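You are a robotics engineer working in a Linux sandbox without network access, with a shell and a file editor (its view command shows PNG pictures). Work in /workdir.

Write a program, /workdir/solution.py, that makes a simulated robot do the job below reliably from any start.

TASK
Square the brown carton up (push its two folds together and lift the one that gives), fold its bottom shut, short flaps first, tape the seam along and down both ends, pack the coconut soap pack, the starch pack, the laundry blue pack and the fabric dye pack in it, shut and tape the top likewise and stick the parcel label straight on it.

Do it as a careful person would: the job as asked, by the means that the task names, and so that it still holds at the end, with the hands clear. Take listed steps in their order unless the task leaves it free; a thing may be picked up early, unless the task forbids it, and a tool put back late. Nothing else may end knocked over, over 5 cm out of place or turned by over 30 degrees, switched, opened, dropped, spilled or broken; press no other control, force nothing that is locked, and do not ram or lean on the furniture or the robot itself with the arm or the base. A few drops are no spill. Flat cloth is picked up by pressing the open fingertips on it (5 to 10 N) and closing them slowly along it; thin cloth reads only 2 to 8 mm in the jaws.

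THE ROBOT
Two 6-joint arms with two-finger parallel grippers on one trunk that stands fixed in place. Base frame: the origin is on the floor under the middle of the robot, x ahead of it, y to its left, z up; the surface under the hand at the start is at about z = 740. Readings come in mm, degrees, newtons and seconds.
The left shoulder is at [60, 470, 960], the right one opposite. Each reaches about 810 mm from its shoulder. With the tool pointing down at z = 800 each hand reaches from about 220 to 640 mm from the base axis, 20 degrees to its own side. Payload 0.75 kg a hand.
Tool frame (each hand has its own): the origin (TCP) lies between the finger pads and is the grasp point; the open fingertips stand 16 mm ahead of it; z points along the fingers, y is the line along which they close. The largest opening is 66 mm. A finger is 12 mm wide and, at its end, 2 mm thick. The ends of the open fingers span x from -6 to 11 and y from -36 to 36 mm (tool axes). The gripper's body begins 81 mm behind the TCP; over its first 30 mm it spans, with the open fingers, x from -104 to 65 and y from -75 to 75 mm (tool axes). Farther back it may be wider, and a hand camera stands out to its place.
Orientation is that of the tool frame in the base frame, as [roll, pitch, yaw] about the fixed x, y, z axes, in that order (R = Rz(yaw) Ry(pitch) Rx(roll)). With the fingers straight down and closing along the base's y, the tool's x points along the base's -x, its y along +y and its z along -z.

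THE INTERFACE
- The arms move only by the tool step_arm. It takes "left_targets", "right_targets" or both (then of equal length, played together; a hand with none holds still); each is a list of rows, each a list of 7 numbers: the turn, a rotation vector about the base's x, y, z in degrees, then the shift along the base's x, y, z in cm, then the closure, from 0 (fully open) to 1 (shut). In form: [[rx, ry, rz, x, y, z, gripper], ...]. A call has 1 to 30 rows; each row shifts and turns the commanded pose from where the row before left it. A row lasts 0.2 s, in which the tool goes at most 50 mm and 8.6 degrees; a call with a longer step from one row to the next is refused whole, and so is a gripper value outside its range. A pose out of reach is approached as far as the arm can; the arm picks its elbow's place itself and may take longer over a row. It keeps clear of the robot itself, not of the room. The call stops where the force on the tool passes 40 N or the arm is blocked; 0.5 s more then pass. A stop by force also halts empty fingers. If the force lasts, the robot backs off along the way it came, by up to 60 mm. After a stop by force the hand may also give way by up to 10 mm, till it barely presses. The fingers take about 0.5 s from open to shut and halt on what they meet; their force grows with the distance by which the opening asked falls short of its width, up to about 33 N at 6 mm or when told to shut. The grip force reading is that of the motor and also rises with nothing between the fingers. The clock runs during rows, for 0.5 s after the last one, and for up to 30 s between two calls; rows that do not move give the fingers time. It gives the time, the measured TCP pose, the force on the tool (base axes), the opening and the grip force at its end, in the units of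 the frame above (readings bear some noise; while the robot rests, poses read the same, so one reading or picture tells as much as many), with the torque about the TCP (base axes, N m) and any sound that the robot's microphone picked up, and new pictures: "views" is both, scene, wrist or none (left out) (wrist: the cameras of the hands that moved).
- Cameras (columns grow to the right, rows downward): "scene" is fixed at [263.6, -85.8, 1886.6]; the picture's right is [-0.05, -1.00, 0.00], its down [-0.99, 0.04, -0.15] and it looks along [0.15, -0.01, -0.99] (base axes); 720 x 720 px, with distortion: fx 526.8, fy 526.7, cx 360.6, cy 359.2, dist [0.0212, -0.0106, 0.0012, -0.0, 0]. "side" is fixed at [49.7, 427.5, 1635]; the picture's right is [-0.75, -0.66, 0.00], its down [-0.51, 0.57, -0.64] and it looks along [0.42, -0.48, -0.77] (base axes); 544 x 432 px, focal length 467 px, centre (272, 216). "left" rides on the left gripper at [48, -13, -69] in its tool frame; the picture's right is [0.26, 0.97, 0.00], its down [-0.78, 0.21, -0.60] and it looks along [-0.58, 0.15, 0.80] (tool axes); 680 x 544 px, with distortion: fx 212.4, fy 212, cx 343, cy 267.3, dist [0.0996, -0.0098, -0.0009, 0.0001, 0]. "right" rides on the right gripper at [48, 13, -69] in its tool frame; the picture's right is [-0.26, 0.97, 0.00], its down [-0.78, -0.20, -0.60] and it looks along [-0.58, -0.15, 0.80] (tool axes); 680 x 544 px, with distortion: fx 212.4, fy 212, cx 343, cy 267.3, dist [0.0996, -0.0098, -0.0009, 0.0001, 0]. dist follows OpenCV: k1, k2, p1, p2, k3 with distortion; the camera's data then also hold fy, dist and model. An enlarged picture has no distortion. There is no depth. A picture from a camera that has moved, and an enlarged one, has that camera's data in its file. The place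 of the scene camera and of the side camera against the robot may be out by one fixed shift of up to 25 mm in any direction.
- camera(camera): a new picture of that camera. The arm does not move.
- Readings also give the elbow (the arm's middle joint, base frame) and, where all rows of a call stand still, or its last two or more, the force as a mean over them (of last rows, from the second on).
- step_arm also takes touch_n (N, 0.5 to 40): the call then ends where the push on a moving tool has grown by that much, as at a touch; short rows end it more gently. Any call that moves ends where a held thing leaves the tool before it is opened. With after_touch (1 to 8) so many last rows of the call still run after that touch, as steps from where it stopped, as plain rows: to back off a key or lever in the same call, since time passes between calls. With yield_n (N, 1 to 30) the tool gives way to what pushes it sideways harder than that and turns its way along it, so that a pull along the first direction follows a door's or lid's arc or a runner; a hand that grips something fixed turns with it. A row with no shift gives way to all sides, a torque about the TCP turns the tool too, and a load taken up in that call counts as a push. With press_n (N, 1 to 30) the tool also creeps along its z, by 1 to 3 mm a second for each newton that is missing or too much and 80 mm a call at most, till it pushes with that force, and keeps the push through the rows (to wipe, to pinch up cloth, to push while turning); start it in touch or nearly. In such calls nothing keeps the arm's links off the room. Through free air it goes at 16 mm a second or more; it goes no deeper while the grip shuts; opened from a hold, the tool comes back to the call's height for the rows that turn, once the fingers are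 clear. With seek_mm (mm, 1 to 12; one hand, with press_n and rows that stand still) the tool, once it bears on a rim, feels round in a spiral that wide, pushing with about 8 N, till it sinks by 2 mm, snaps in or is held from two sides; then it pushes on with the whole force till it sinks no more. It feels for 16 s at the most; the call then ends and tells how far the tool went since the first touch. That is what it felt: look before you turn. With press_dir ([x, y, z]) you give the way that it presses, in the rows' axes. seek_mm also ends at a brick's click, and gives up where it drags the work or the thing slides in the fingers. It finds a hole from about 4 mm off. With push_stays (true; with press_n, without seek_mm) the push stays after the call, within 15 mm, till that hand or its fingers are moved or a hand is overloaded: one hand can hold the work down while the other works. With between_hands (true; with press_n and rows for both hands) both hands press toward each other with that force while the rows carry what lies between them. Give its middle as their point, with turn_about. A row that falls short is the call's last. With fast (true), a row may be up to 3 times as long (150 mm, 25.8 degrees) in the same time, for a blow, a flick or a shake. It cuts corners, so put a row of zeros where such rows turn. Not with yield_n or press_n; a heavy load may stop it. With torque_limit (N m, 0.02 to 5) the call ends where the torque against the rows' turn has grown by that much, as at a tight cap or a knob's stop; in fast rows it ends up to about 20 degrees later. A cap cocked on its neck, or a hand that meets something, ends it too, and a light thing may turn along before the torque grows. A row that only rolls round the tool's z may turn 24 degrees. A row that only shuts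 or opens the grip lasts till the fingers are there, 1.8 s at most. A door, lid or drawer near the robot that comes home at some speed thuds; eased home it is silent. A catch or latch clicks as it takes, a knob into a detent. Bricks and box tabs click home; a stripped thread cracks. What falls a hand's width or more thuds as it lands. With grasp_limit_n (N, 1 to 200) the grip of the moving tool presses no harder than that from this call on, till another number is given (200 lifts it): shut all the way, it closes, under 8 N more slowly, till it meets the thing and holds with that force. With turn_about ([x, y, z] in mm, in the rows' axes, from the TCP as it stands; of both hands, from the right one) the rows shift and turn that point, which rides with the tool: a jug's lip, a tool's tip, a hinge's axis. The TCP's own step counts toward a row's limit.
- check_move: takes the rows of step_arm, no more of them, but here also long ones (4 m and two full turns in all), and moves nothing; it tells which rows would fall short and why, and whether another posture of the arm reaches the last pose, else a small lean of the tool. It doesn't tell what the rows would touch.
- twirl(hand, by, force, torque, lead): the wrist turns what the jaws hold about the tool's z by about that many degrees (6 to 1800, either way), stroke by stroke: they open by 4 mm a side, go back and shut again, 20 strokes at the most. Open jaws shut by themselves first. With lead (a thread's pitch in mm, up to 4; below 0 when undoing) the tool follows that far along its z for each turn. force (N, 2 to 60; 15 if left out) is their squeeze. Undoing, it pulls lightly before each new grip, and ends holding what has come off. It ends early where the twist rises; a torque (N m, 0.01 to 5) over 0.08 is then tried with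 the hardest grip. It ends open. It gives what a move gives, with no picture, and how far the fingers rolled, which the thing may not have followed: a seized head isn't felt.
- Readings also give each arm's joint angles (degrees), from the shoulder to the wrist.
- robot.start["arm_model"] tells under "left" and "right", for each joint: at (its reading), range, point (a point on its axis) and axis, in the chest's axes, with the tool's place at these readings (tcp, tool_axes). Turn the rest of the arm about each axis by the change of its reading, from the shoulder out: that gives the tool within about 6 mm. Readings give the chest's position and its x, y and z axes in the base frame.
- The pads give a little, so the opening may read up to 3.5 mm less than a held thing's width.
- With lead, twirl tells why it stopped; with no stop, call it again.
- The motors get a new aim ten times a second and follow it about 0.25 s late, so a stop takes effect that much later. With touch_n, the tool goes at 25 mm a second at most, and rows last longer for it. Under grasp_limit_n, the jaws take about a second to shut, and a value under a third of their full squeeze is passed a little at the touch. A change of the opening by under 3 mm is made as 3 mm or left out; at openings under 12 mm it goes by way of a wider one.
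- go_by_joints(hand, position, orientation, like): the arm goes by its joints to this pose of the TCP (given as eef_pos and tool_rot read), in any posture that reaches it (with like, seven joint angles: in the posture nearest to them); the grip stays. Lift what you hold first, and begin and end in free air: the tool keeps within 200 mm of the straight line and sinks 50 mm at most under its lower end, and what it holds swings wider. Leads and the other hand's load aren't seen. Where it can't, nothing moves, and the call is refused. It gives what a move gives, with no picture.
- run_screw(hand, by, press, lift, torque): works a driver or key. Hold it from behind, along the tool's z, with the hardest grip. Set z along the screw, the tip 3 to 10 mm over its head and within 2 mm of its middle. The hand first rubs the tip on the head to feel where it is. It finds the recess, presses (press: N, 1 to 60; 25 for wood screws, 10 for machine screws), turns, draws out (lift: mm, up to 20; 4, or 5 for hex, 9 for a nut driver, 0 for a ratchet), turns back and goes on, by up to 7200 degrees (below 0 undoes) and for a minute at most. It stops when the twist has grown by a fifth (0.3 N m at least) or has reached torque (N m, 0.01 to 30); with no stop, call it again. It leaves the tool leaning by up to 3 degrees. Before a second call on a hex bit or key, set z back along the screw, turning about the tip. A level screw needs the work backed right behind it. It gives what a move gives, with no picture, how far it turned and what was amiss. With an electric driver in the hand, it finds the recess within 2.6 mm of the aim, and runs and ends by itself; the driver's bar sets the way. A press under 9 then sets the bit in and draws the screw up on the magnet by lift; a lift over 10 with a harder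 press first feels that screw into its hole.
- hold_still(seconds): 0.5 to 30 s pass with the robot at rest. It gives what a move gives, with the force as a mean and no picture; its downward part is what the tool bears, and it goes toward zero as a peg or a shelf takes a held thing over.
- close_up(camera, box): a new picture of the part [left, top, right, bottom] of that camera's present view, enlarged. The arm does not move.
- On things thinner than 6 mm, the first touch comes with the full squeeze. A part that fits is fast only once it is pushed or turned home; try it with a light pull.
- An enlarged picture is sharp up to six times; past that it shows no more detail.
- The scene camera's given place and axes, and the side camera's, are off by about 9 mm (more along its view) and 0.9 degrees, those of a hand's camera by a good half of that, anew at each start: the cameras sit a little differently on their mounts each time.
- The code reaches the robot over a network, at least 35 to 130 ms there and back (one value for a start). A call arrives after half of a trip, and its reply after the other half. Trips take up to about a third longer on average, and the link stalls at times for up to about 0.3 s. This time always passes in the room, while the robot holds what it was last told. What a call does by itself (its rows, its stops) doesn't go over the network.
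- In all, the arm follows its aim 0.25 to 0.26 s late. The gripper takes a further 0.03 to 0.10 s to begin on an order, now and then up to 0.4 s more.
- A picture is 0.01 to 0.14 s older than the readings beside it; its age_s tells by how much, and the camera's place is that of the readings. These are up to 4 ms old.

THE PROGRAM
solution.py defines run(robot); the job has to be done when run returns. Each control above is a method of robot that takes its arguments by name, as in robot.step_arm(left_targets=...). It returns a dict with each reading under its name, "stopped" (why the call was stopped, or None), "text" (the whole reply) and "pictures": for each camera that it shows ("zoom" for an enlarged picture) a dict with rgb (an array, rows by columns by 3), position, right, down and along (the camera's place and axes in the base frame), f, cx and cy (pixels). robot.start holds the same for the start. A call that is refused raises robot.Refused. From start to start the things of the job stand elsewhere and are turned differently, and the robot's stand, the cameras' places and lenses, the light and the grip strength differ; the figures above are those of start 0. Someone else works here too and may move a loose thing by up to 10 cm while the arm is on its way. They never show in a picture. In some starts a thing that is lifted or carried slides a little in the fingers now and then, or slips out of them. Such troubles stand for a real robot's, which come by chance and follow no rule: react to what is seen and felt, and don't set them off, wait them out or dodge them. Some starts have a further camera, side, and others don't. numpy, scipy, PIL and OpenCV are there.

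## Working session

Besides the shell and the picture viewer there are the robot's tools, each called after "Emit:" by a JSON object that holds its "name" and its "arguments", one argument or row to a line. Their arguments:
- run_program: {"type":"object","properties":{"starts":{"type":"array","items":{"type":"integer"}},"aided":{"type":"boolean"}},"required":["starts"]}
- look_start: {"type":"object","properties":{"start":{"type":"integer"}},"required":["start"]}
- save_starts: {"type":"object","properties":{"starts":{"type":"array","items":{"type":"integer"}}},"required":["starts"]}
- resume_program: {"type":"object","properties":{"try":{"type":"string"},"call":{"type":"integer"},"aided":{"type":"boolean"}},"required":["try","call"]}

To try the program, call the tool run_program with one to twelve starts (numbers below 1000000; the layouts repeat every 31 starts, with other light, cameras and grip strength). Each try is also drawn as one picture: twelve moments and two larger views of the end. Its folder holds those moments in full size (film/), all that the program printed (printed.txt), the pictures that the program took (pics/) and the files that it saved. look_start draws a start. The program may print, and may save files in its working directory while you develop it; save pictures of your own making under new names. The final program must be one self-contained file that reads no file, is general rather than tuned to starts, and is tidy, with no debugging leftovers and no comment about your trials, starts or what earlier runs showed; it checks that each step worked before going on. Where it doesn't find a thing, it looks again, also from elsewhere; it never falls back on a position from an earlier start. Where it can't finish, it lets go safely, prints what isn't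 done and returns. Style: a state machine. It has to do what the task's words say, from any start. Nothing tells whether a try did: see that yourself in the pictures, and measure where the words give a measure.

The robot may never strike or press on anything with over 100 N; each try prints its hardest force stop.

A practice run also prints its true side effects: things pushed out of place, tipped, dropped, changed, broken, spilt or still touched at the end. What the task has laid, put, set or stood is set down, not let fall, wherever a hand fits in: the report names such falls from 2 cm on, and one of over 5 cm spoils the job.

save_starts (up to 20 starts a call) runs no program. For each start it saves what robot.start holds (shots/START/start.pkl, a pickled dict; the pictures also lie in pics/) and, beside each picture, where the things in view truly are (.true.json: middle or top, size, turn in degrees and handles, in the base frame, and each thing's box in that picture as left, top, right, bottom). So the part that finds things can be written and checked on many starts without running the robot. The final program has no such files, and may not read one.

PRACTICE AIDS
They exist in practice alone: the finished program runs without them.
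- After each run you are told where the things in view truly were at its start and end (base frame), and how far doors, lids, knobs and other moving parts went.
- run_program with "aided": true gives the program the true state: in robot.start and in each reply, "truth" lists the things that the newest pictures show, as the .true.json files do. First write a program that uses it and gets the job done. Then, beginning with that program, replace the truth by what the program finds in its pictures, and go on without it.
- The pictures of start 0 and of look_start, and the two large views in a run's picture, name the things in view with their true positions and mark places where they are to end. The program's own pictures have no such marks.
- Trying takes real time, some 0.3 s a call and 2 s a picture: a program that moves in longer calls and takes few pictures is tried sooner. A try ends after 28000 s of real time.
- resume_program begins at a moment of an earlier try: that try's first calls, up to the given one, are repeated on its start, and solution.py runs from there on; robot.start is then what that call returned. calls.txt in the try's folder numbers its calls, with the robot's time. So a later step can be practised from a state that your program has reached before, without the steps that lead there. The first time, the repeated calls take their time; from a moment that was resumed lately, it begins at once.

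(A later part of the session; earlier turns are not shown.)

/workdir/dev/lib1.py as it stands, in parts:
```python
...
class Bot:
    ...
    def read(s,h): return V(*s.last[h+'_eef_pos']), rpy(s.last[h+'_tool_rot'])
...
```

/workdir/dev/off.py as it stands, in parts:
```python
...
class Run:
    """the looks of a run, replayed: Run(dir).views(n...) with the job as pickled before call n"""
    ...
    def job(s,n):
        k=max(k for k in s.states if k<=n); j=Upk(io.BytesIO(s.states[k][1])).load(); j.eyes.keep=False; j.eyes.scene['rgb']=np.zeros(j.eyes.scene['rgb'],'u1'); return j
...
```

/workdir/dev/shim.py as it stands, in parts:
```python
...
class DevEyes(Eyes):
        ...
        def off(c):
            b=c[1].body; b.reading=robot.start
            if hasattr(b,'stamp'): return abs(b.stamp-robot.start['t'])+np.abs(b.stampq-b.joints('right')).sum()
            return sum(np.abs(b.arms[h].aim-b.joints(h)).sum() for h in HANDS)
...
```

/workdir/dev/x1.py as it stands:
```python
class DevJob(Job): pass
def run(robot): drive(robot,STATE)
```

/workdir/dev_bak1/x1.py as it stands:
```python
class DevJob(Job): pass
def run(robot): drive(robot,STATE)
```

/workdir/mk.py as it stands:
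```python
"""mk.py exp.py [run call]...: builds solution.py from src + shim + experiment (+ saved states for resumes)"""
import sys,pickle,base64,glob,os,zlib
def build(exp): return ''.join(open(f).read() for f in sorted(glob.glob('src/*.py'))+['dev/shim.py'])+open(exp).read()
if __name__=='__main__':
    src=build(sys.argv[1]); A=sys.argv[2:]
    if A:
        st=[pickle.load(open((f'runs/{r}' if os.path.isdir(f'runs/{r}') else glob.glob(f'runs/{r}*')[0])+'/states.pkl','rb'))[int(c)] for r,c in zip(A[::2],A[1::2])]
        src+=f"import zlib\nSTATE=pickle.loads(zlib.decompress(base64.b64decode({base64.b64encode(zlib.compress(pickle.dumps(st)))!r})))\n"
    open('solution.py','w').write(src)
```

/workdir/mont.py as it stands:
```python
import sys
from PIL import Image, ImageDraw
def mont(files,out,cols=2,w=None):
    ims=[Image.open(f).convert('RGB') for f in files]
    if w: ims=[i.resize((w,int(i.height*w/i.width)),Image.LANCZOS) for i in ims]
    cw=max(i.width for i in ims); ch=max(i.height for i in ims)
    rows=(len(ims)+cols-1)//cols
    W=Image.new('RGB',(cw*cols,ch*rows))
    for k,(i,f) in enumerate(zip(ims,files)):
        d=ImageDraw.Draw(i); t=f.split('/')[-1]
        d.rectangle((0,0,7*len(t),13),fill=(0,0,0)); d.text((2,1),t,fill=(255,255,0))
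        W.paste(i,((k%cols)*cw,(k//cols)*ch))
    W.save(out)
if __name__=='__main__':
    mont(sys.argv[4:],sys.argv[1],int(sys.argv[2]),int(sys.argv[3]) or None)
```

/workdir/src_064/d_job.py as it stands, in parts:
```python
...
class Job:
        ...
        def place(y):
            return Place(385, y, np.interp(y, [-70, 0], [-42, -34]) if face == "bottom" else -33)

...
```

```bash
cd /workdir/runs && for s in 56 ; do echo "#### $s"; awk '/== size_up/{p=1} p' 064_start$s/log.txt | cut -c1-190 | head -75; done
```

```text
#### 56
== size_up @56 t113
 see#59 tape gu [363 -199] 1 s0.85 d0.2 err [3.2 0.1] 0.7
 see#63 carton [398 134] -65 [2] s0.89 d0.2 err [-0.1 0.3] 0.1 | 
== square @63 t120
 conf#67 carton [398 133] -65 [2] s0.89 d0.2 err [0.1 -0. ] 0.0 | bW178
 conf#68 tape gu [361 -199] 1 s0.65 d1.0 err [1.6 0.1] 1.2
#69 l p[320 229 748] e[0 1 0] F[-6 4 5] g0 r p[494 -110 794] e[9 13 45] F[-9 -6 37] g14
 NOTE#70 {'stopped': 'stopped in row 3 (right hand): the force on the tool passed its limit at 40 N (the readings are from after the stop); the commanded pose is now the measured one', 'stop
#70
TROUBLE square stopped in row 3 (right hand): the force on the tool passed its limit at 40 N (the readings are from after the stop); the commanded pose is now the measured one
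 T bW178 ('c', [394, 130, 742], -65.0, 0) ('gun', [459, -174, 772], -1.0, 9)
== recover:square @71 t133
#72 l p[316 243 1017] e[3 -1 7] F[0 -1 -7] g0
#73 r p[504 -121 1023] e[5 0 13] F[-19 -13 -9] g13
 see#79 carton [398 136] -65 [2] s0.90 d0.2 err [-0.3 0.8] 0.2 | 
== size_up @79 t149
 see#82 tape gu [370 -187] -2 s0.90 d0.2 err [0.8 2.9] -0.8
 see#86 carton [398 136] -65 [2] s0.90 d0.2 err [-0.2 0.8] 0.2 | 
== square @86 t159
 conf#90 carton [397 136] -65 [2] s0.85 d0.2 err [-0.3 0.4] 0.1 | bW178
 conf#91 tape gu [370 -190] 1 s0.65 d1.2 err [0.9 -0.1] 1.4
#92 l p[316 231 745] e[-4 0 -3] F[-6 3 6] g0 r p[494 -106 795] e[8 14 46] F[-12 -8 36] g14
 NOTE#93 {'stopped': 'stopped in row 1 (right hand): the force on the tool passed its limit at 40 N (the readings are from after the stop); the commanded pose is now the measured one', 'stop
#93
TROUBLE square stopped in row 1 (right hand): the force on the tool passed its limit at 40 N (the readings are from after the stop); the commanded pose is now the measured one
 T bW178 ('c', [394, 131, 742], -65.0, 0) ('gun', [467, -169, 772], -2.0, 9)
== recover:square @94 t172
#95 l p[314 245 1014] e[4 -1 4] F[1 0 -8] g0
#96 r p[503 -117 1023] e[6 1 13] F[-20 -12 -9] g13
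 see#102 carton [397 137] -65 [2] s0.91 d0.2 err [-0.5 0.7] 0.3 | 
== size_up @102 t188
 see#105 tape gu [378 -184] -2 s0.96 d0.2 err [2.2 -0.4] 0.1
 see#109 carton [397 137] -65 [2] s0.89 d0.2 err [-0.5 0.3] 0.2 | 
== square @109 t198
 conf#113 carton [397 137] -65 [2] s0.89 d0.2 err [-0.4 0.1] 0.3 | bW178
 conf#114 tape gu [377 -184] -0 s0.67 d1.5 err [1.2 -0. ] 1.7
#115 l p[316 231 747] e[-3 0 -1] F[-5 2 6] g0 r p[494 -104 795] e[9 15 46] F[-2 -2 40] g14
 NOTE#116 {'stopped': 'stopped in row 2 (right hand): the force on the tool passed its limit at 41 N (the readings are from after the stop); the commanded pose is now the measured one', 'sto
#116
TROUBLE square stopped in row 2 (right hand): the force on the tool passed its limit at 41 N (the readings are from after the stop); the commanded pose is now the measured one
 T bW178 ('c', [394, 131, 742], -65.0, 0) ('gun', [475, -164, 772], -3.0, 9)
== recover:square @117 t211
#118 l p[313 246 1015] e[6 -2 5] F[1 -2 -7] g0
#119 r p[503 -115 1024] e[5 1 14] F[-19 -13 -9] g13
 see#125 carton [397 137] -65 [2] s0.88 d0.2 err [-0.7 0.4] 0.3 | 
== size_up @125 t227
 see#128 tape gu [386 -175] -4 s0.92 d0.2 err [2. 1.9] -0.7
 see#132 carton [397 137] -64 [2] s0.87 d0.2 err [-0.7 0.1] 0.4 | 
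== square @132 t238
 conf#136 carton [397 137] -64 [2] s0.84 d0.2 err [-0.6 0.1] 0.4 | bW178
 conf#137 tape gu [385 -176] -0 s0.81 d1.8 err [0.7 0.7] 2.4
 NOTE#138 {'stopped': 'stopped in row 7 (right hand): the force on the tool passed its limit at 44 N (the readings are from after the stop); the commanded pose is now the measured one', 'sto
#138
TROUBLE square stopped in row 7 (right hand): the force on the tool passed its limit at 44 N (the readings are from after the stop); the commanded pose is now the measured one
 T bW178 ('c', [394, 132, 742], -65.0, 0) ('gun', [483, -159, 772], -4.0, 9)
== give_up:square @139 t249
#140 l p[314 245 1016] e[6 -3 6] F[1 -2 -7] g0
#141 r p[502 -114 1023] e[4 1 13] F[-20 -13 -10] g13
== end @144 t266
UNDONE ['square the carton up', 'fold the bottom shut', 'tape the bottom', 'pack the coconut soap pack', 'pack the starch pack', 'pack the laundry blue pack', 'pack the fabric dye pack', 'fo
 T bW178 ('c', [394, 132, 742], -65.0, 0) ('gun', [483, -166, 769], -5.0, 0)
```

```bash
cd /workdir && ls runs/064_start56 | head -80 | tr '\n' ' '; python3 mont.py v/a.png 2 640 runs/064_start56/p070_trouble.png runs/064_start56/L067_right.png
```

```text
L004_scene.png L005_scene.png L007_left.png L009_left.png L011_left.png L013_left.png L015_left.png L017_left.png L019_left.png L021_left.png L023_scene.png L026_right.png L028_right.png L030_right.png L032_right.png L034_right.png L036_right.png L038_right.png L040_right.png L042_scene.png L044_scene.png L045_left.png L046_scene.png L047_left.png L049_scene.png L050_left.png L051_scene.png L052_left.png L055_scene.png L056_right.png L058_scene.png L059_right.png L061_scene.png L062_left.png L063_right.png L065_scene.png L066_left.png L067_right.png L068_scene.png L077_scene.png L078_left.png L079_right.png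 L081_scene.png L082_right.png L084_scene.png L085_left.png L086_right.png L088_scene.png L089_left.png L090_right.png L091_scene.png L100_scene.png L101_left.png L102_right.png L104_scene.png L105_right.png L107_scene.png L108_left.png L109_right.png L111_scene.png L112_left.png L113_right.png L114_scene.png L123_scene.png L124_left.png L125_right.png L127_scene.png L128_right.png L130_scene.png L131_left.png L132_right.png L134_scene.png L135_left.png L136_right.png L137_scene.png calls.txt film film.png log.txt looks.pkl Traceback (most recent call last):
  File "/workdir/mont.py", line 15, in <module>
    mont(sys.argv[4:],sys.argv[1],int(sys.argv[2]),int(sys.argv[3]) or None)
    ~~~~^^^^^^^^^^^^^^^^^^^^^^^^^^^^^^^^^^^^^^^^^^^^^^^^^^^^^^^^^^^^^^^^^^^^
  File "/workdir/mont.py", line 4, in mont
    ims=[Image.open(f).convert('RGB') for f in files]
         ~~~~~~~~~~^^^
    fp = builtins.open(filename, "rb")
FileNotFoundError: [Errno 2] No such file or directory: 'runs/064_start56/p070_trouble.png'
```

View /workdir/v/a.png

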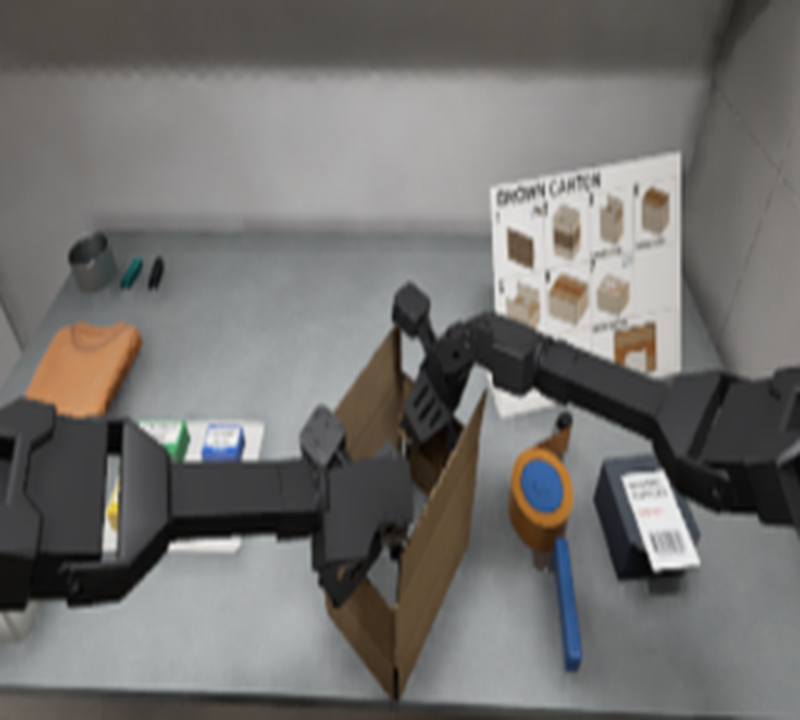

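```bash
cd /workdir && ls runs/064_start56 | grep '^p' | tr '\n' ' '; python3 mont.py v/a.png 2 560 runs/064_start56/p071_trouble.png runs/064_start56/L067_right.png
```

```text
p071_trouble.png p094_trouble.png p117_trouble.png p139_trouble.png p145_end.png pics printed.txt 
```

View /workdir/v/a.png

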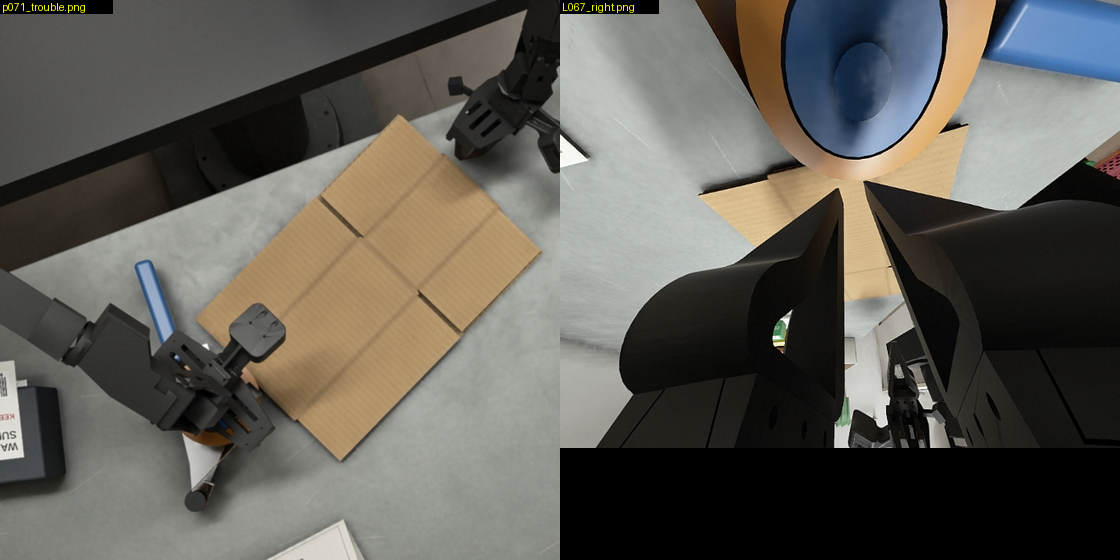

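```bash
cd /workdir && cat dev/off.py | head -50; cat dev/dry.py; grep -n "def cylinder" -A8 src/b_vision.py
```

```text
"""offline helpers"""
import sys; sys.path.insert(0,'.')
import mk; exec(mk.build('dev/x1.py'))
import json,glob,time
def T(t): return {x['name'].replace('brown carton','c').replace('blue tape ',''):x for x in t or []}
def shot(i):
    S=pickle.load(open(f'shots/{i}/start.pkl','rb')); t={}
    for f in glob.glob(f'shots/{i}/pics/*.true.json'): t.update(T(json.load(open(f))['things']))
    return S,t
def draw(view,parts=None,edges=(),k=1):
    im=np.clip(view.rgb*(150/view.grey),0,255); im=(im*(.55+.45*view.free[...,None])+(1-view.free[...,None])*[0,0,50]).astype('u1'); im=cv2.resize(im,None,fx=k,fy=k)
    P=lambda q:tuple(int(v) for v in np.clip((q+.5)*k,-9,9999))
    if parts:
        V=np.concatenate([p for _,p in parts])
        for c in {c for c,_ in parts if c}:
            for q in view.project(between(V,*view.outline(parts,c,6))): cv2.circle(im,P(q),1,(255,0,0),-1)
    for e in edges:
        if e.view is view:
            for q in e.target: cv2.circle(im,P(q),1,(0,255,0),-1)
    return im
def sheet(ims,cols,w,f='v/a.png'):
    ims=[cv2.resize(m,(w,w*m.shape[0]//m.shape[1]),interpolation=cv2.INTER_AREA) for m in ims]; h=max(m.shape[0] for m in ims)
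    o=np.zeros((h*-(-len(ims)//cols),w*cols,3),'u1')
    for i,m in enumerate(ims): o[i//cols*h:i//cols*h+len(m),i%cols*w:i%cols*w+w]=m
    Image.fromarray(o).save(f)
class Run:
    """the looks of a run, replayed: Run(dir).views(n...) with the job as pickled before call n"""
    def __init__(s,d):
        s.d=d if d.startswith('/') else f'runs/{d}'; s.L={}; s.states=pickle.load(open(s.d+'/states.pkl','rb'))
        with open(s.d+'/looks.pkl','rb') as f:
            while f.peek(1): x=pickle.load(f); s.L[x[0]]=x
    def job(s,n):
        k=max(k for k in s.states if k<=n); j=Upk(io.BytesIO(s.states[k][1])).load(); j.eyes.keep=False; j.eyes.scene['rgb']=np.zeros(j.eyes.scene['rgb'],'u1'); return j
    def views(s,*ns,job=None):
        j=s.j=job or s.job(ns[0]); V=[]
        for n in ns:
            _,cam,pic,reading,truth=s.L[n]; j.body.reading=reading; j.body.truth=truth; j.body.n=n
            V.append(j.eyes.view(cam,dict(pic,rgb=np.array(Image.open(f'{s.d}/L{n:03d}_{cam}.png')))))
        return V
def log(*a): print(*a)
DevEyes.tell=lambda *a:0
"""dry run of all motions for all layouts: reach, joint margins, arm-arm clearance, hand-carton clearance"""
import sys; sys.path.insert(0,'.')
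import mk
exec(mk.build(sys.argv[1])); DRY=True; DRYLOG=[]
def segd(a,b,c,d):
    t=np.linspace(0,1,9)[:,None]; P=a+(b-a)*t; Q=c+(d-c)*t; return np.linalg.norm(P[:,None]-Q[None],axis=2).min()
def caps(b,h,q):
    a=b.arms[h]; e,w,R,_=links(h,q); p=w+R[:,2]*HAND; T=lambda *v:p+R@vec(*v)
    C=[(T(0,0,10),T(0,0,-40),10),(T(0,-25,-70),T(0,25,-70),22),(T(0,-58,-100),T(0,58,-100),19),(T(0,0,-110),w,35),(T(-88,0,-115),T(-50,0,-130),22),(T(50,0,-80),T(50,0,-85),17),(w,e,30)]
    if a.weight>4:
        G=R@b.job.gun_axes; g=lambda *v:p+G@(vec(*v)-GUN_GRIP); C+=[(g(-50,0,0),g(65,0,0),20),(g(137,27,0),g(137,27,0),58),(g(235,-33,-15),g(235,-33,15),13)]
    return C
def pts(b,h):
    a=b.arms[h]; p,R=forward(h,a.aim); o=(1-a.grip)*33; P=[]
    if b.held and h=='left': o=b.held[1]/2
    for s in (0,.25,.5,.75): P+=[(x,y*(o+2+37*s),16-97*s) for x in (-6-24*s,11+24*s) for y in (1,-1)]
    P+=[(x,y,z) for x in (-25,0,25) for y in (-75,-40,0,40,75) for z in (-81,-111)]+[(x,y,z) for x,z in ((65,-69),(65,-94),(-101,-96),(-75,-108),(-104,-130),(-90,-150)) for y in (-25,0,25)]+[(x,y,z) for x in (-35,35) for y in (-35,35) for z in (-140,-170,-200)]
    P=p+np.array(P)@R.T
    if a.weight>4:
        G=R@b.job.gun_axes; P=np.r_[P,[p+G@(vec(x+r*cos(k),y+r*sin(k),z)-GUN_GRIP) for x,y,r in ((137,27,53),(235,-33,12),(-55,0,11)) for k in range(0,360,45) for z in (-27,27)]]
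    if b.held and h=='left':
        (l,w,t),B=b.held[0],b.held[2]; P=np.r_[P,[p+R[:,2]*16+R@B@vec(x*l/2,y*w/2,z) for x in (-1,0,1) for y in (-1,1) for z in (PACK_BITE,PACK_BITE-t)]]
    return P
def panels(face,short,long):
    top=SEAM_HEIGHT[face]; L=[]
    for s in (1,-1):
        L+=[(vec(s*111.7,-77,0),Y*154,Z*(top-7)),(vec(-112,s*76.7,0),X*224,Z*(top-3.5)),(vec(s*111.7,-73,top-7),Y*146,76*vec(-s*sin(short),0,cos(short))),(vec(-108,s*76.7,top-3.5),X*216,76*vec(0,-s*sin(long),cos(long)))]
    return L
def clear(P,K,pan):
    Q=np.stack([(P-K.centre)@K.u,(P-K.centre)@K.n,P[:,2]-TABLE],1); m=999
    for o,a,b in pan:
        d=Q-o; m=min(m,np.linalg.norm(d-np.clip(d@a/(a@a),0,1)[:,None]*a-np.clip(d@b/(b@b),0,1)[:,None]*b,axis=1).min()-1.7)
    return m
class DryBody(DevBody):
    held=None; pan=None; swinging=False
    def joints(s,h): return s.arms[h].aim
    def wait(s,t): s.t+=t
    def opening(s,h): return 22 if s.arms[h].weight else 0
    def grip(s,h,c,**k):
        s.arms[h].grip=c; s.t+=1
        if s.cur.endswith('_pack'):
            size=PACKS[s.name][0]; R=s.aim(h)[1]; y=unit(R[:,1]); u=unit(np.cross(y,Z)); s.held=(size,size[1],R.T@np.stack([u,y,np.cross(u,y)],1)) if c==1 else None; return size[1]
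        return {'stand_up':3,'fetch_gun':22,'make_room':22,'tidy_gun':22}.get(s.cur,50)
    def swing(s,*a,**k):
        s.swinging=True; Body_.swing(s,*a,**k); s.swinging=False
    def play(s,paths):
        N=len(next(iter(paths.values()))); s.t+=N*.2+.7; s.sounds+=['rip','snap'] if s.cur=='cut_tape' and s.moves>1 else ['rip']; st=s.stat.setdefault(s.cur+s.job.face[0].upper(),dict(reach=0,q3=0,marg=999,q5=99,gap=999,low=999,box=999))
        for i in range(N):
            for h,P in paths.items():
                a=s.arms[h]; a.aim,a.grip,a.push=P[i]; q=a.aim
                st['reach']=max(st['reach'],np.linalg.norm(links(h,q)[1]-SHOULDER[h])); st['marg']=min(st['marg'],(q-LOWEST).min(),(HIGHEST-q).min()); st['q5']=min(st['q5'],q[4]); st['q3']=max(st['q3'],q[2])
                if s.pan and (s.swinging and not s.stale() or s.cur in('fetch_pack','stow_pack','fetch_gun','clear_seam','lay_gun_down')):
                    c=clear(pts(s,h),s.K,s.pan)
                    if c<st['box']: st['box']=c; s.where[s.cur]=(h,s.K.local(s.aim(h)[0]).round(),getattr(s,'name',''))
            if 'label' in s.cur and 'right' in paths:
                P=pts(s,'right')[8:]; st['hand']=min(st.get('hand',999),Block(s.K,227,157,105.5).distance(P)); st['feed']=min(st.get('feed',999),s.job.feeder.distance(P)); st['tab']=min(st.get('tab',999),P[:,2].min()-TABLE)
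            if i%3==0 or i==N-1:
                A,B=[caps(s,h,s.arms[h].aim) for h in HANDS]
                if len(paths)>1 or 'tape' in s.cur or s.cur in('round_edge','shift_hold') or 'label' in s.cur: st['gap']=min(st['gap'],min(segd(a,b,c,d)-r-r2 for a,b,r in A for c,d,r2 in B))
                st['low']=min(st['low'],*[p[2]-r-(TABLE if p[0]-r>175 else 834) for a,b,r in A[2:7]+B[2:7] for p in (a,b)])
    def mark(s,n): s.cur=n; s.moves=0
    def choose(s,options,plan,enough=6,obstacles=()):
        o=Body_.choose(s,options,plan,enough,obstacles)
        if not isinstance(o,Way): s.where['o_'+s.cur]=(o,round(s.ease(plan(o),obstacles)))
        return o
    def move(s,*a,**k): s.moves+=1; Body_.move(s,*a,**k)
    def stale(s):
        if s.moves>0 and s.cur in('fold_long_flaps','fold_short_flaps','spread_flaps'):
            f=s.job.face; s.pan=panels(f,*{'fold_long_flaps':(88,53),'fold_short_flaps':(85,SPREAD[f]),'spread_flaps':(0,-38)}[s.cur])
        if s.moves>0 and s.cur=='turn_over': s.K=s.job.station; s.pan=panels('top',0,0)
        return False
S0=pickle.load(open('shots/0/start.pkl','rb'))
class DryEyes:
    def __init__(s,b,L):
        s.b=b; s.L=L; s.lenses={}
        for h in HANDS:
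            R=Rotation.from_euler('xyz',S0[h+'_tool_rot'],degrees=True).as_matrix(); s.lenses[h]=R.T@(S0['pictures'][h]['position']-S0[h+'_eef_pos']),R.T@axes_of(S0['pictures'][h])
    def look(s,cams,*a): s.b.pics+=len(cams); return [namedtuple('V','camera evidence')(c,lambda *a:-np.ones(3)) for c in cams]
    def bare_seam(s,*a): return False
    def sight_flat(s,v,K): return namedtuple('E','view')(v)
    def calibrate(s,K,e): return .5,K
    def refine(s,views,thing,place,shape,*a): return Sighting(thing,place,shape,.1,1)
    def gun_in_hand(s,hold): G=pitch(-TWIST)@hold[1] if s.b.cur=='fetch_gun' else hold[1]; return G@-GUN_GRIP,G
    def locate(s,views,things,near,reach,turns):
        b=s.b; t=things[0]; L=s.L; shape=np.array(t.usual)
        if t.name=='carton':
            if len(shape)==1: P=Place(*L['c']) if shape[0]<5 else near.moved(-5)
            else:
                P=b.job.station.moved(turned=TURN if shape[1]>40 else 0); b.K=P; b.pan=panels(b.job.face,shape[2],shape[1])
        elif t.name=='tape gun': P=b.job.gun_aside if b.cur=='make_room' or b.cur=='fetch_gun' and b.job.face=='bottom' else Place(*L['gun']).moved(-93.7,-17.3)
        elif t.name=='label': P=near if b.cur in('lay_label','press_label') else Place(*L['lab'][:2],L['lab'][2]+90)
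        else: b.name=t.name; P=Place(*L['packs'][t.name.split()[-2]])
        return Sighting(t,P,shape,.1,1)
FIRST='calibrate'; SHOW=None; TURN=4; TWIST=5
LAY=pickle.load(open('dev/layouts.pkl','rb')); USE=range(31)
if len(sys.argv)>2: exec(sys.argv[2])
ALL={}
for i in USE:
    L=LAY[i]; b=DryBody.__new__(DryBody); b.arms={h:Arm(h) for h in HANDS}; b.t=0; b.stat={}; b.where={}; b.sounds=[]; b.pics=0; e=DryEyes(b,L); GL['Body'],GL['Eyes']=lambda r:b,lambda x:e; job=b.job=DevJob(None); GL['Body']=Body_
    for h,a in b.arms.items(): a.aim=a.solve(vec(350,-450*SIDE[h],1080),leaning(Y))
    step=getattr(job,FIRST)
    try:
        while step: b.mark(step.__name__); b.cur=step.__name__; step=step()
    except Trouble as e: print(i,b.cur,job.face,getattr(b,'name',''),e)
    if SHOW: print(i,eval(SHOW),end=' | ')
    for k,v in b.stat.items():
        A=ALL.setdefault(k,{})
        for n,x in v.items():
            if n not in A or (x>A[n][0] if n in('reach','q3') else x<A[n][0]): A[n]=(x,i,b.where.get(k[:-1]))
print('t',b.t,'pics',b.pics)
for k,v in ALL.items(): print(k,*[f'{n} {x:.0f}({i})' for n,(x,i,w) in v.items() if x<999],v['box'][2] if v['box'][0]<15 else '')
20:def cylinder(centre, axes_, radius, half):
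21-    a = np.arange(0, 360, 15)
22-    rim = centre + radius * (np.outer(cos(a), axes_[:, 0]) + np.outer(sin(a), axes_[:, 1]))
23-    return np.concatenate([rim + axes_[:, 2] * half, rim - axes_[:, 2] * half])
24-
25-
26-def sample(image, pixels):
27-    """The image's values at an array (rows by columns by 2) of pixel positions; zero outside it."""
28-    return cv2.remap(image, pixels.astype(np.float32), None, cv2.INTER_LINEAR)
```

```bash
cd /workdir/runs && for s in 57 51 49; do echo "#### $s"; awk '/== size_up/{p=1} /== stand_up/{p=0} p' 064_start$s/log.txt | grep -v "conf#\|NOTE\|^  T " | cut -c1-150 | sed 's/the force on the tool passed its limit//; s/(the readings.*//' | head -48; done
```

```text
#### 57
== size_up @57 t114
 see#60 tape gu [353 -375] 8 s0.98 d0.2 err [0.5 -0.2] 0.3
 see#64 carton [450 -9] -90 [2] s0.96 d0.2 err [0.1 -0.2] 0.1 | bW178
== square @64 t122
#70
TROUBLE square stopped in row 7 (right hand):  at 42 N 
 T bW178 ('c', [446, -10, 742], -90.0, 0) ('gun', [447, -335, 772], 2.0, 9)
== recover:square @71 t134
#72 l p[484 123 1029] e[8 -4 19] F[0 0 -7] g0
#73 r p[496 -280 1019] e[5 -1 9] F[-1 0 -8] g13
 see#79 carton [451 -8] -90 [2] s0.95 d0.2 err [-0.4 0.4] -0.0 | bW178
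== size_up @79 t150
 see#82 tape gu [357 -360] 2 s0.91 d0.2 err [-1. 0.3] -0.2
 see#86 carton [451 -9] -90 [1] s0.95 d0.2 err [0.2 0. ] 0.0 | bW178
== square @86 t160
#92
TROUBLE square stopped in row 7 (right hand):  at 40 N 
 T bW178 ('c', [446, -10, 742], -90.0, 0) ('gun', [456, -333, 772], 1.0, 9)
== recover:square @93 t172
#94 l p[486 122 1034] e[11 -5 24] F[-2 0 -7] g0
#95 r p[492 -281 1017] e[4 0 7] F[-2 -1 -8] g13
 see#101 carton [451 -9] -90 [2] s0.92 d0.1 err [-0.3 0.4] 0.0 | bW178
== size_up @101 t188
 see#104 tape gu [366 -356] 1 s0.96 d0.2 err [-0.8 0.3] -0.2
 see#108 carton [451 -9] -90 [2] s0.96 d0.1 err [0.2 0.1] 0.1 | bW178
== square @108 t198
#114
TROUBLE square stopped in row 7 (right hand):  at 41 N 
 T bW178 ('c', [446, -10, 742], -90.0, 0) ('gun', [468, -330, 772], 0.0, 9)
== recover:square @115 t210
#116 l p[487 123 1031] e[10 -5 21] F[0 0 -7] g0
#117 r p[496 -280 1017] e[5 0 7] F[-2 1 -6] g13
 see#123 carton [451 -8] -90 [2] s0.94 d0.2 err [-0.5 0.4] 0.0 | bW178
== size_up @123 t226
 see#126 tape gu [378 -352] -1 s0.93 d0.2 err [-0.6 -0.6] -0.5
 see#130 carton [451 -9] -90 [1] s0.92 d0.2 err [-0.1 0.2] 0.0 | bW178
== square @130 t236
#136 l p[421 109 749] e[0 -2 1] F[-2 2 4] g0 r p[419 -276 748] e[-2 1 -1] F[4 2 4] g13
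#137 l p[423 107 741] e[2 -3 5] F[-10 7 10] g0 r p[420 -277 741] e[-1 1 3] F[-2 -3 18] g13
#138 l p[421 106 741] e[0 -1 -1] F[0 -1 -6] g0 r p[419 -270 746] e[-2 0 -2] F[-10 -5 4] g13
#139 l p[421 106 742] e[0 -1 0] F[0 0 -6] g0 r p[420 -269 749] e[-1 0 -1] F[-11 -5 3] g13
#140 l p[425 104 740] e[4 10 -1] F[-15 24 12] g0 r p[423 -262 748] e[2 -9 -1] F[-13 -24 6] g13
#141 r p[424 -259 770] e[3 -11 -2] F[-3 -21 -7] g13
#142 l p[426 105 741] e[5 6 -1] F[12 -5 -6] g0 r p[425 -237 831] e[4 -8 0] F[4 -4 -4] g13
#143 l p[425 106 740] e[4 5 -1] F[11 -4 -7] g0 r p[424 -177 879] e[3 -4 1] F[-10 -12 2] g13
#144 l p[422 117 796] e[1 2 -4] F[11 -6 -8] g0 r p[425 -92 894] e[4 2 6] F[-9 -11 5] g13
#145 l p[424 42 798] e[3 5 -2] F[-10 13 6] g0 r p[425 -171 894] e[4 0 7] F[11 5 6] g14
#146 l p[421 178 958] e[0 0 -1] F[-1 0 -8] g0 r p[425 -137 888] e[4 4 8] F[-8 -5 8] g13
#### 51
== size_up @56 t114
 see#59 tape gu [355 -215] -5 s0.93 d0.2 err [1.8 -0.3] 1.0
 see#63 carton [429 108] -79 [2] s0.90 d0.2 err [-0. -0.1] 0.0 | 
== square @63 t122
#69
TROUBLE square stopped in row 7 (right hand):  at 40 N 
 T bW178 ('c', [423, 117, 742], -78.0, 0) ('gun', [455, -192, 772], -6.0, 9)
== recover:square @70 t134
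#71 l p[407 241 1020] e[6 -3 10] F[0 -1 -7] g0
#72 r p[495 -155 1021] e[6 1 11] F[-16 -9 -8] g13
 see#78 carton [427 112] -78 [2] s0.92 d0.2 err [-0.3 -0.5] 0.3 | 
== size_up @78 t150
 see#81 tape gu [363 -208] -7 s0.93 d0.2 err [0.9 0.6] 0.3
 see#85 carton [427 113] -78 [2] s0.72 d0.2 err [-0.5 -0.1] 0.4 | 
== square @85 t160
#91 l p[398 230 746] e[-4 1 -2] F[-7 2 5] g0 r p[493 -137 793] e[10 14 44] F[-7 -5 39] g14
#92
TROUBLE square stopped in row 1 (right hand):  at 40 N 
 T bW178 ('c', [422, 118, 742], -77.0, 0) ('gun', [464, -187, 772], -8.0, 9)
== recover:square @93 t174
#94 l p[403 245 1018] e[7 -1 8] F[0 0 -7] g0
#95 r p[499 -148 1022] e[6 2 12] F[-17 -10 -6] g13
 see#101 carton [426 114] -77 [2] s0.91 d0.2 err [-0.7 0. ] -0.1 | 
== size_up @101 t190
 see#104 tape gu [371 -200] -8 s0.93 d0.2 err [0.8 1.2] -0.0
 see#108 carton [426 114] -77 [2] s0.89 d0.2 err [-0.5 -0.3] -0.1 | 
== square @108 t201
#114
TROUBLE square stopped in row 7 (right hand):  at 40 N 
 T bW178 ('c', [421, 120, 742], -76.0, 0) ('gun', [472, -182, 772], -9.0, 9)
== recover:square @115 t213
#116 l p[400 245 1019] e[6 -1 9] F[-1 0 -7] g0
#117 r p[502 -148 1022] e[7 1 12] F[-17 -11 -8] g13
 see#123 carton [425 115] -76 [2] s0.91 d0.2 err [0. -1.] -0.1 | 
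== size_up @123 t229
 see#126 tape gu [379 -195] -10 s0.93 d0.2 err [0.4 -0. ] -0.3
 see#130 carton [425 115] -76 [2] s0.83 d0.2 err [-0.2 -0.5] -0.1 | 
== make_room @130 t239
#133 r p[435 -204 746] e[-2 -1 -1] F[2 1 5] g49
#135 grip r 0.52 -> 32.1 F0.0 1.4s
#136 grip r 1.00 -> 21.9 F28.6 1.1s
#137 r p[438 -264 747] e[0 0 0] F[9 7 -8] g22
#138 grip r 0.40 -> 39.9 F0.1 2.1s
#139 r p[439 -265 868] e[1 -1 1] F[-2 0 -7] g40
 see#142 tape gu [381 -255] -10 s0.92 d0.2 err [1.7 0.8] -0.4
== square @142 t261
#148 l p[366 224 747] e[-2 0 -1] F[-2 0 4] g0 r p[460 -155 749] e[2 -2 0] F[2 2 4] g13
#149 l p[368 223 740] e[0 -1 4] F[-14 10 20] g0 r p[460 -155 740] e[1 -2 2] F[-6 -4 9] g13
#### 49
== size_up @56 t108
 see#59 tape gu [377 -266] 1 s0.93 d0.2 err [2.9 -0.5] -0.3
 see#63 carton [461 79] -87 [2] s0.92 d0.2 err [-0.2 0.3] 0.0 | 
== square @63 t116
#69
TROUBLE square stopped in row 7 (right hand):  at 40 N 
 T bW178 ('c', [465, 74, 742], -86.0, 0) ('gun', [483, -243, 772], -1.0, 9)
== recover:square @70 t127
#71 l p[491 213 1025] e[11 -3 15] F[-2 0 -8] g0
#72 r p[519 -190 1022] e[6 0 12] F[-17 -9 -7] g14
 see#78 carton [459 81] -86 [3] s0.88 d0.2 err [-0.3 0.8] 0.2 | 
== size_up @78 t144
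 see#81 tape gu [385 -259] -1 s0.94 d0.2 err [1.9 0. ] 0.3
 see#85 carton [459 81] -86 [2] s0.91 d0.2 err [-0.1 0.7] 0.1 | 
== square @85 t154
#91
TROUBLE square stopped in row 7 (right hand):  at 40 N 
 T bW178 ('c', [463, 76, 742], -85.0, 0) ('gun', [492, -239, 772], -2.0, 9)
== recover:square @92 t166
#93 l p[487 216 1025] e[9 -2 15] F[0 1 -8] g0
#94 r p[524 -185 1022] e[6 1 12] F[-17 -9 -7] g14
 see#100 carton [457 83] -84 [2] s0.94 d0.1 err [-0.5 0.9] 0.5 | 
== size_up @100 t183
 see#103 tape gu [394 -252] -2 s0.97 d0.2 err [1.7 0. ] -0.4
 see#107 carton [457 83] -84 [2] s0.93 d0.2 err [-0.4 0.7] 0.5 | 
== make_room @107 t193
#110 r p[455 -255 747] e[-1 -1 0] F[-2 0 7] g50
#111 grip r 0.52 -> 32.1 F1.6 1.2s
#112 grip r 1.00 -> 21.8 F33.2 1.2s
#113 r p[453 -297 747] e[0 2 0] F[9 8 -5] g22
#114 grip r 0.40 -> 39.9 F0.0 1.2s
#115 r p[455 -301 865] e[1 -2 -2] F[1 0 -8] g40
 see#118 tape gu [395 -293] -2 s0.96 d0.2 err [3.8 0.8] -0.3
== square @118 t211
#124 l p[413 200 745] e[-3 1 -3] F[-9 4 4] g0 r p[453 -189 749] e[0 -2 0] F[2 1 5] g13
#125 l p[416 197 739] e[0 -1 3] F[-10 9 15] g0 r p[454 -190 744] e[1 -2 6] F[-8 -6 17] g12
#126 l p[418 195 741] e[1 0 1] F[-4 2 -5] g0 r p[454 -178 751] e[1 1 0] F[-11 -7 3] g13
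#127 l p[421 192 739] e[4 9 -1] F[-10 18 15] g0 r p[457 -173 751] e[6 -10 0] F[-10 -24 4] g13
#128 r p[456 -171 769] e[6 -13 -4] F[1 -19 -7] g13
#129 l p[422 193 739] e[5 6 0] F[10 -1 -8] g0 r p[454 -149 831] e[6 -9 -3] F[1 -4 -7] g13
#130 l p[421 194 740] e[4 4 0] F[8 -3 -7] g0 r p[446 -86 883] e[3 -3 2] F[-11 -12 1] g13
#131 l p[415 206 795] e[0 2 -3] F[10 -4 -9] g0 r p[438 -4 897] e[3 0 7] F[-8 -11 4] g13
#132 l p[426 96 794] e[0 5 -3] F[-10 11 3] g0 r p[449 -116 897] e[2 0 6] F[12 9 5] g13
#133 l p[413 230 956] e[1 -1 -1] F[-2 -1 -7] g0 r p[446 -83 895] e[3 3 12] F[-8 -8 7] g13
#134 r p[440 -23 844] e[2 0 4] F[-11 -12 2] g13
#136 r p[449 -147 889] e[0 0 -2] F[14 9 -1] g13
#137 r p[461 -247 957] e[2 0 -1] F[1 1 -7] g13
 see#141 carton [462 3] -85 [87] s0.96 d0.2 err [-1.3 0.6] 0.1 | bW93 lW87 rW87
```

```bash
cd /workdir/runs && for s in 40; do echo "#### $s"; grep "cal \|gauge" 064_start$s/log.txt; awk '/== size_up/{p=1} /== stand_up/{p=0} p' 064_start$s/log.txt | grep -v "conf#\|NOTE" | cut -c1-150 | sed 's/the force on the tool passed its limit//; s/(the readings.*//' | head -72; done
```

```text
#### 40
 cal 0.44 n17 [-0.5 -0.2 0.2 1.4 0.5 0.5] [2.6 -2.2 -1.1] [-0.1 0.1 -0.1 -0.2 -0.2 2.2] [-0.9 2.6 -2.7] [-0.3 -0.5 0.1 -4.4 -0.2 1.8]
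 gauge [1.8 -0.9] 0.2
== size_up @56 t113
 see#59 tape gu [333 -212] -3 s0.88 d0.2 err [-1.8 0.3] 0.9
 see#63 carton [431 147] -87 [2] s0.94 d0.2 err [-0.2 -1.2] -0.2 | 
== make_room @63 t121
#66 r p[389 -210 744] e[-1 2 -3] F[3 1 5] g50
#70 grip r 0.52 -> 31.9 F0.2 1.1s
#71 grip r 1.00 -> 22.0 F26.9 1.2s
#72 r p[394 -247 748] e[2 -3 2] F[8 9 -9] g22
#73 grip r 0.40 -> 39.8 F0.0 2.0s
#74 r p[396 -248 870] e[4 -3 3] F[-1 1 -8] g40
 see#77 tape gu [335 -244] -3 s0.90 d0.2 err [-2.1 1.9] -0.0
== square @77 t142
#83 l p[388 266 747] e[-2 1 -1] F[-5 3 6] g0 r p[415 -127 754] e[5 -3 5] F[3 2 5] g13
#84 l p[391 264 742] e[2 0 6] F[-19 15 31] g0 r p[415 -127 741] e[5 -3 3] F[-2 -1 5] g13
#85 l p[392 261 744] e[2 0 1] F[0 2 -8] g0 r p[414 -116 753] e[5 -1 5] F[-10 -10 3] g13
#86 l p[393 261 745] e[4 -1 2] F[1 1 -6] g0 r p[415 -116 748] e[5 -1 4] F[-10 -9 3] g13
#87 l p[393 256 742] e[3 8 -1] F[-11 16 14] g0 r p[414 -106 747] e[5 -7 3] F[-9 -23 3] g13
#88 r p[415 -104 768] e[7 -9 2] F[0 -17 -8] g13
#89 l p[392 260 742] e[2 6 -1] F[1 4 3] g0 r p[419 -88 831] e[11 -12 1] F[0 -8 -6] g13
#90 l p[391 260 742] e[2 5 0] F[5 1 -6] g0 r p[411 -24 883] e[7 -5 5] F[-12 -14 -1] g13
#91 l p[389 272 800] e[0 3 -1] F[7 -2 -11] g0 r p[406 57 895] e[6 -4 8] F[-15 -21 -3] g13
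#92 l p[397 142 797] e[1 3 -4] F[-7 7 5] g0 r p[412 -72 892] e[5 -3 5] F[12 10 0] g13
#93 l p[391 280 962] e[3 1 1] F[0 -1 -7] g0 r p[408 -40 885] e[3 -1 5] F[-12 -12 0] g13
#94 r p[408 23 846] e[6 -2 8] F[-11 -15 2] g13
#96 r p[410 -101 891] e[2 -1 3] F[12 10 -1] g13
#97 r p[416 -201 958] e[2 -1 3] F[0 1 -7] g13
 see#101 carton [417 203] -98 [36] s0.91 d0.2 err [0.5 0.4] -0.2 | bW143 lW37
TROUBLE square the carton did not stay square
 T bW143 lW37 ('c', [415, 205, 742], -98.0, 0) ('gun', [427, -233, 769], -3.0, 0)
== recover:square @102 t196
 see#105 carton [417 204] -98 [36] s0.91 d0.2 err [0.3 0.4] -0.1 | bW143 lW37
== size_up @105 t196
 see#108 tape gu [334 -244] -3 s0.91 d0.3 err [-2.9 1.9] -0.2
 see#112 carton [417 203] -98 [36] s0.89 d0.2 err [0.6 0.5] -0.1 | bW143 lW37
== square @112 t209
#118 l p[399 326 751] e[0 0 3] F[-10 4 16] g0 r p[351 -35 846] e[2 0 3] F[1 2 4] g13
#119 l p[406 319 750] e[9 2 8] F[-8 7 20] g0 r p[363 45 883] e[3 0 5] F[-11 -16 -2] g13
TROUBLE square the right arm can't go straight to [371. 124. 887.]
 T bW110 lW70 rW70 ('c', [416, 196, 742], -98.0, 0) ('gun', [427, -233, 769], -3.0, 0)
== recover:square @120 t224
#121 l p[396 335 1011] e[1 1 1] F[1 0 -7] g0
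#122 r p[362 26 1016] e[5 -2 6] F[-12 -17 -8] g13
 see#126 carton [418 195] -98 [48] s0.91 d0.2 err [0.2 0.1] -0.7 | bW132 lW48
== size_up @126 t237
 see#129 tape gu [333 -244] -3 s0.91 d0.3 err [-4. 1.6] -0.3
 see#133 carton [418 195] -98 [48] s0.87 d0.2 err [0. 0.6] -0.5 | bW132 lW48
== square @133 t248
#139 l p[399 318 747] e[-1 0 -1] F[-7 2 5] g0 r p[354 -19 871] e[2 1 2] F[1 2 6] g13
#140 l p[402 309 743] e[3 0 1] F[-6 3 9] g0 r p[363 38 884] e[3 1 6] F[-11 -15 -3] g13
#141 l p[404 323 803] e[2 1 3] F[-2 -2 -6] g0 r p[376 116 883] e[4 0 -5] F[8 12 1] g13
#142 l p[385 194 799] e[2 0 -1] F[-6 4 5] g0 r p[356 -13 888] e[3 -1 1] F[10 14 -1] g13
#143 l p[405 332 961] e[2 -1 1] F[0 -1 -8] g0 r p[362 18 884] e[5 1 3] F[-11 -13 -1] g13
#144 r p[371 81 843] e[5 1 5] F[-11 -19 0] g13
#146 r p[353 -43 890] e[5 0 2] F[10 13 -2] g13
#147 r p[338 -142 958] e[5 1 2] F[0 1 -8] g13
 see#151 carton [416 148] -93 [35] s0.91 d0.2 err [-0. -0.] -1.0 | bW145 lW35
TROUBLE square the carton did not stay square
 T bW145 lW35 ('c', [414, 149, 742], -92.0, 0) ('gun', [427, -233, 769], -3.0, 0)
== recover:square @152 t294
 see#155 carton [416 148] -93 [35] s0.87 d0.2 err [-0.2 0.3] -0.7 | bW145 lW35
== size_up @155 t294
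 see#158 tape gu [332 -244] -3 s0.90 d0.3 err [-4.4 1.6] -0.3
 see#162 carton [416 148] -93 [35] s0.93 d0.2 err [-0.3 -0.3] -1.1 | bW145 lW35
== square @162 t307
#168 l p[421 267 746] e[0 0 -2] F[-7 3 5] g0 r p[405 -98 843] e[2 2 4] F[2 3 4] g13
#169 l p[424 258 743] e[3 -1 1] F[-6 2 4] g0 r p[413 -15 883] e[6 1 5] F[-11 -13 -1] g13
#170 l p[422 272 800] e[0 0 0] F[4 -2 -7] g0 r p[417 64 893] e[5 0 6] F[-16 -20 -3] g13
#171 l p[418 142 799] e[3 -1 -1] F[-8 6 5] g0 r p[409 -66 890] e[4 0 2] F[11 11 -1] g13
#172 l p[422 283 962] e[0 0 2] F[0 -1 -6] g0 r p[411 -35 884] e[5 1 3] F[-12 -11 0] g13
#173 r p[416 29 844] e[6 1 6] F[-13 -16 0] g13
#175 r p[407 -96 888] e[4 1 0] F[11 10 -1] g13
#176 r p[402 -197 958] e[4 0 2] F[1 1 -7] g13
```

```bash
cd /workdir && python3 mont.py v/a.png 3 440 runs/064_start40/L065_scene.png runs/064_start40/L0[78]?_scene.png runs/064_start40/p102_trouble.png runs/064_start40/p120_trouble.png runs/064_start40/p152_trouble.png 2>&1 | tail -1; ls runs/064_start40 | grep scene | tr '\n' ' '
```

```text
FileNotFoundError: [Errno 2] No such file or directory: 'runs/064_start40/L065_scene.png'
L004_scene.png L005_scene.png L023_scene.png L042_scene.png L044_scene.png L046_scene.png L049_scene.png L051_scene.png L055_scene.png L058_scene.png L061_scene.png L076_scene.png L079_scene.png L082_scene.png L099_scene.png L103_scene.png L107_scene.png L110_scene.png L114_scene.png L117_scene.png L124_scene.png L128_scene.png L131_scene.png L135_scene.png L138_scene.png L149_scene.png L153_scene.png L157_scene.png L160_scene.png L164_scene.png L167_scene.png L178_scene.png 
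```

View /workdir/v/a.png

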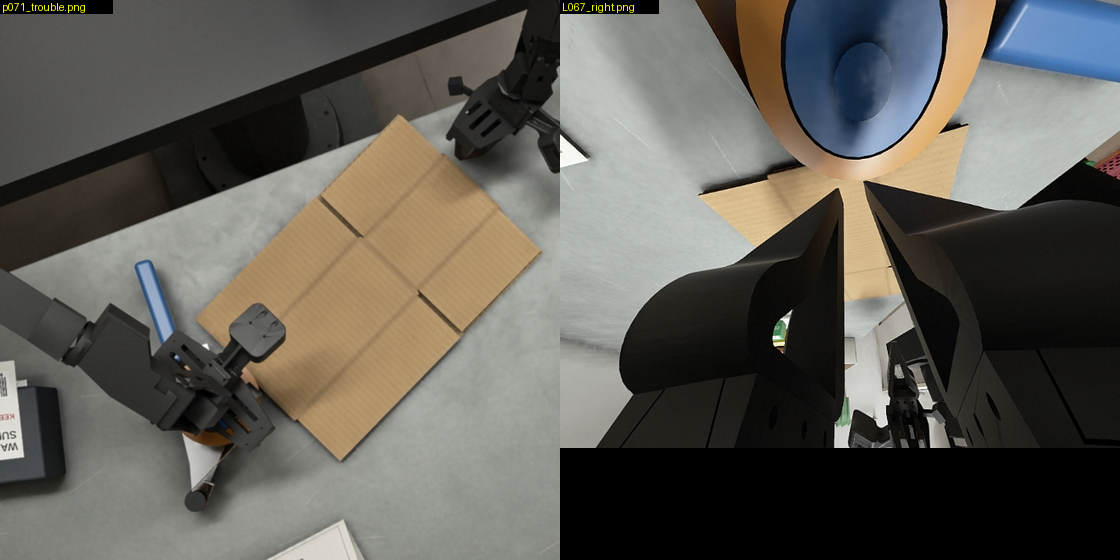

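```bash
cd /workdir && rm v/a.png; d=runs/064_start40; python3 mont.py v/a.png 3 440 $d/L079_scene.png $d/p102_trouble.png $d/p120_trouble.png $d/L135_scene.png $d/p152_trouble.png $d/L164_scene.png; python3 - <<'E'
import pickle
exec(open('dev/off.py').read())
r=Run('064_start40')
for n in (77,112,133,162):
    j=r.job(n); print(n,j.folds[1:],j.folds.K.centre.round(),j.tray.place.centre.round(),round(j.tray.place.heading))
E
```

```text
77 (-35, 10, 2.0, 0.0) [431. 147. 740.] [491. 450. 740.] -90
112 (-35, 10, 2.0, 0.0) [417. 203. 740.] [491. 450. 740.] -90
133 (-35, 10, 2.0, 0.0) [418. 195. 740.] [491. 450. 740.] -90
162 (0, 0, 2.0, 0.0) [416. 148. 740.] [491. 450. 740.] -90
```

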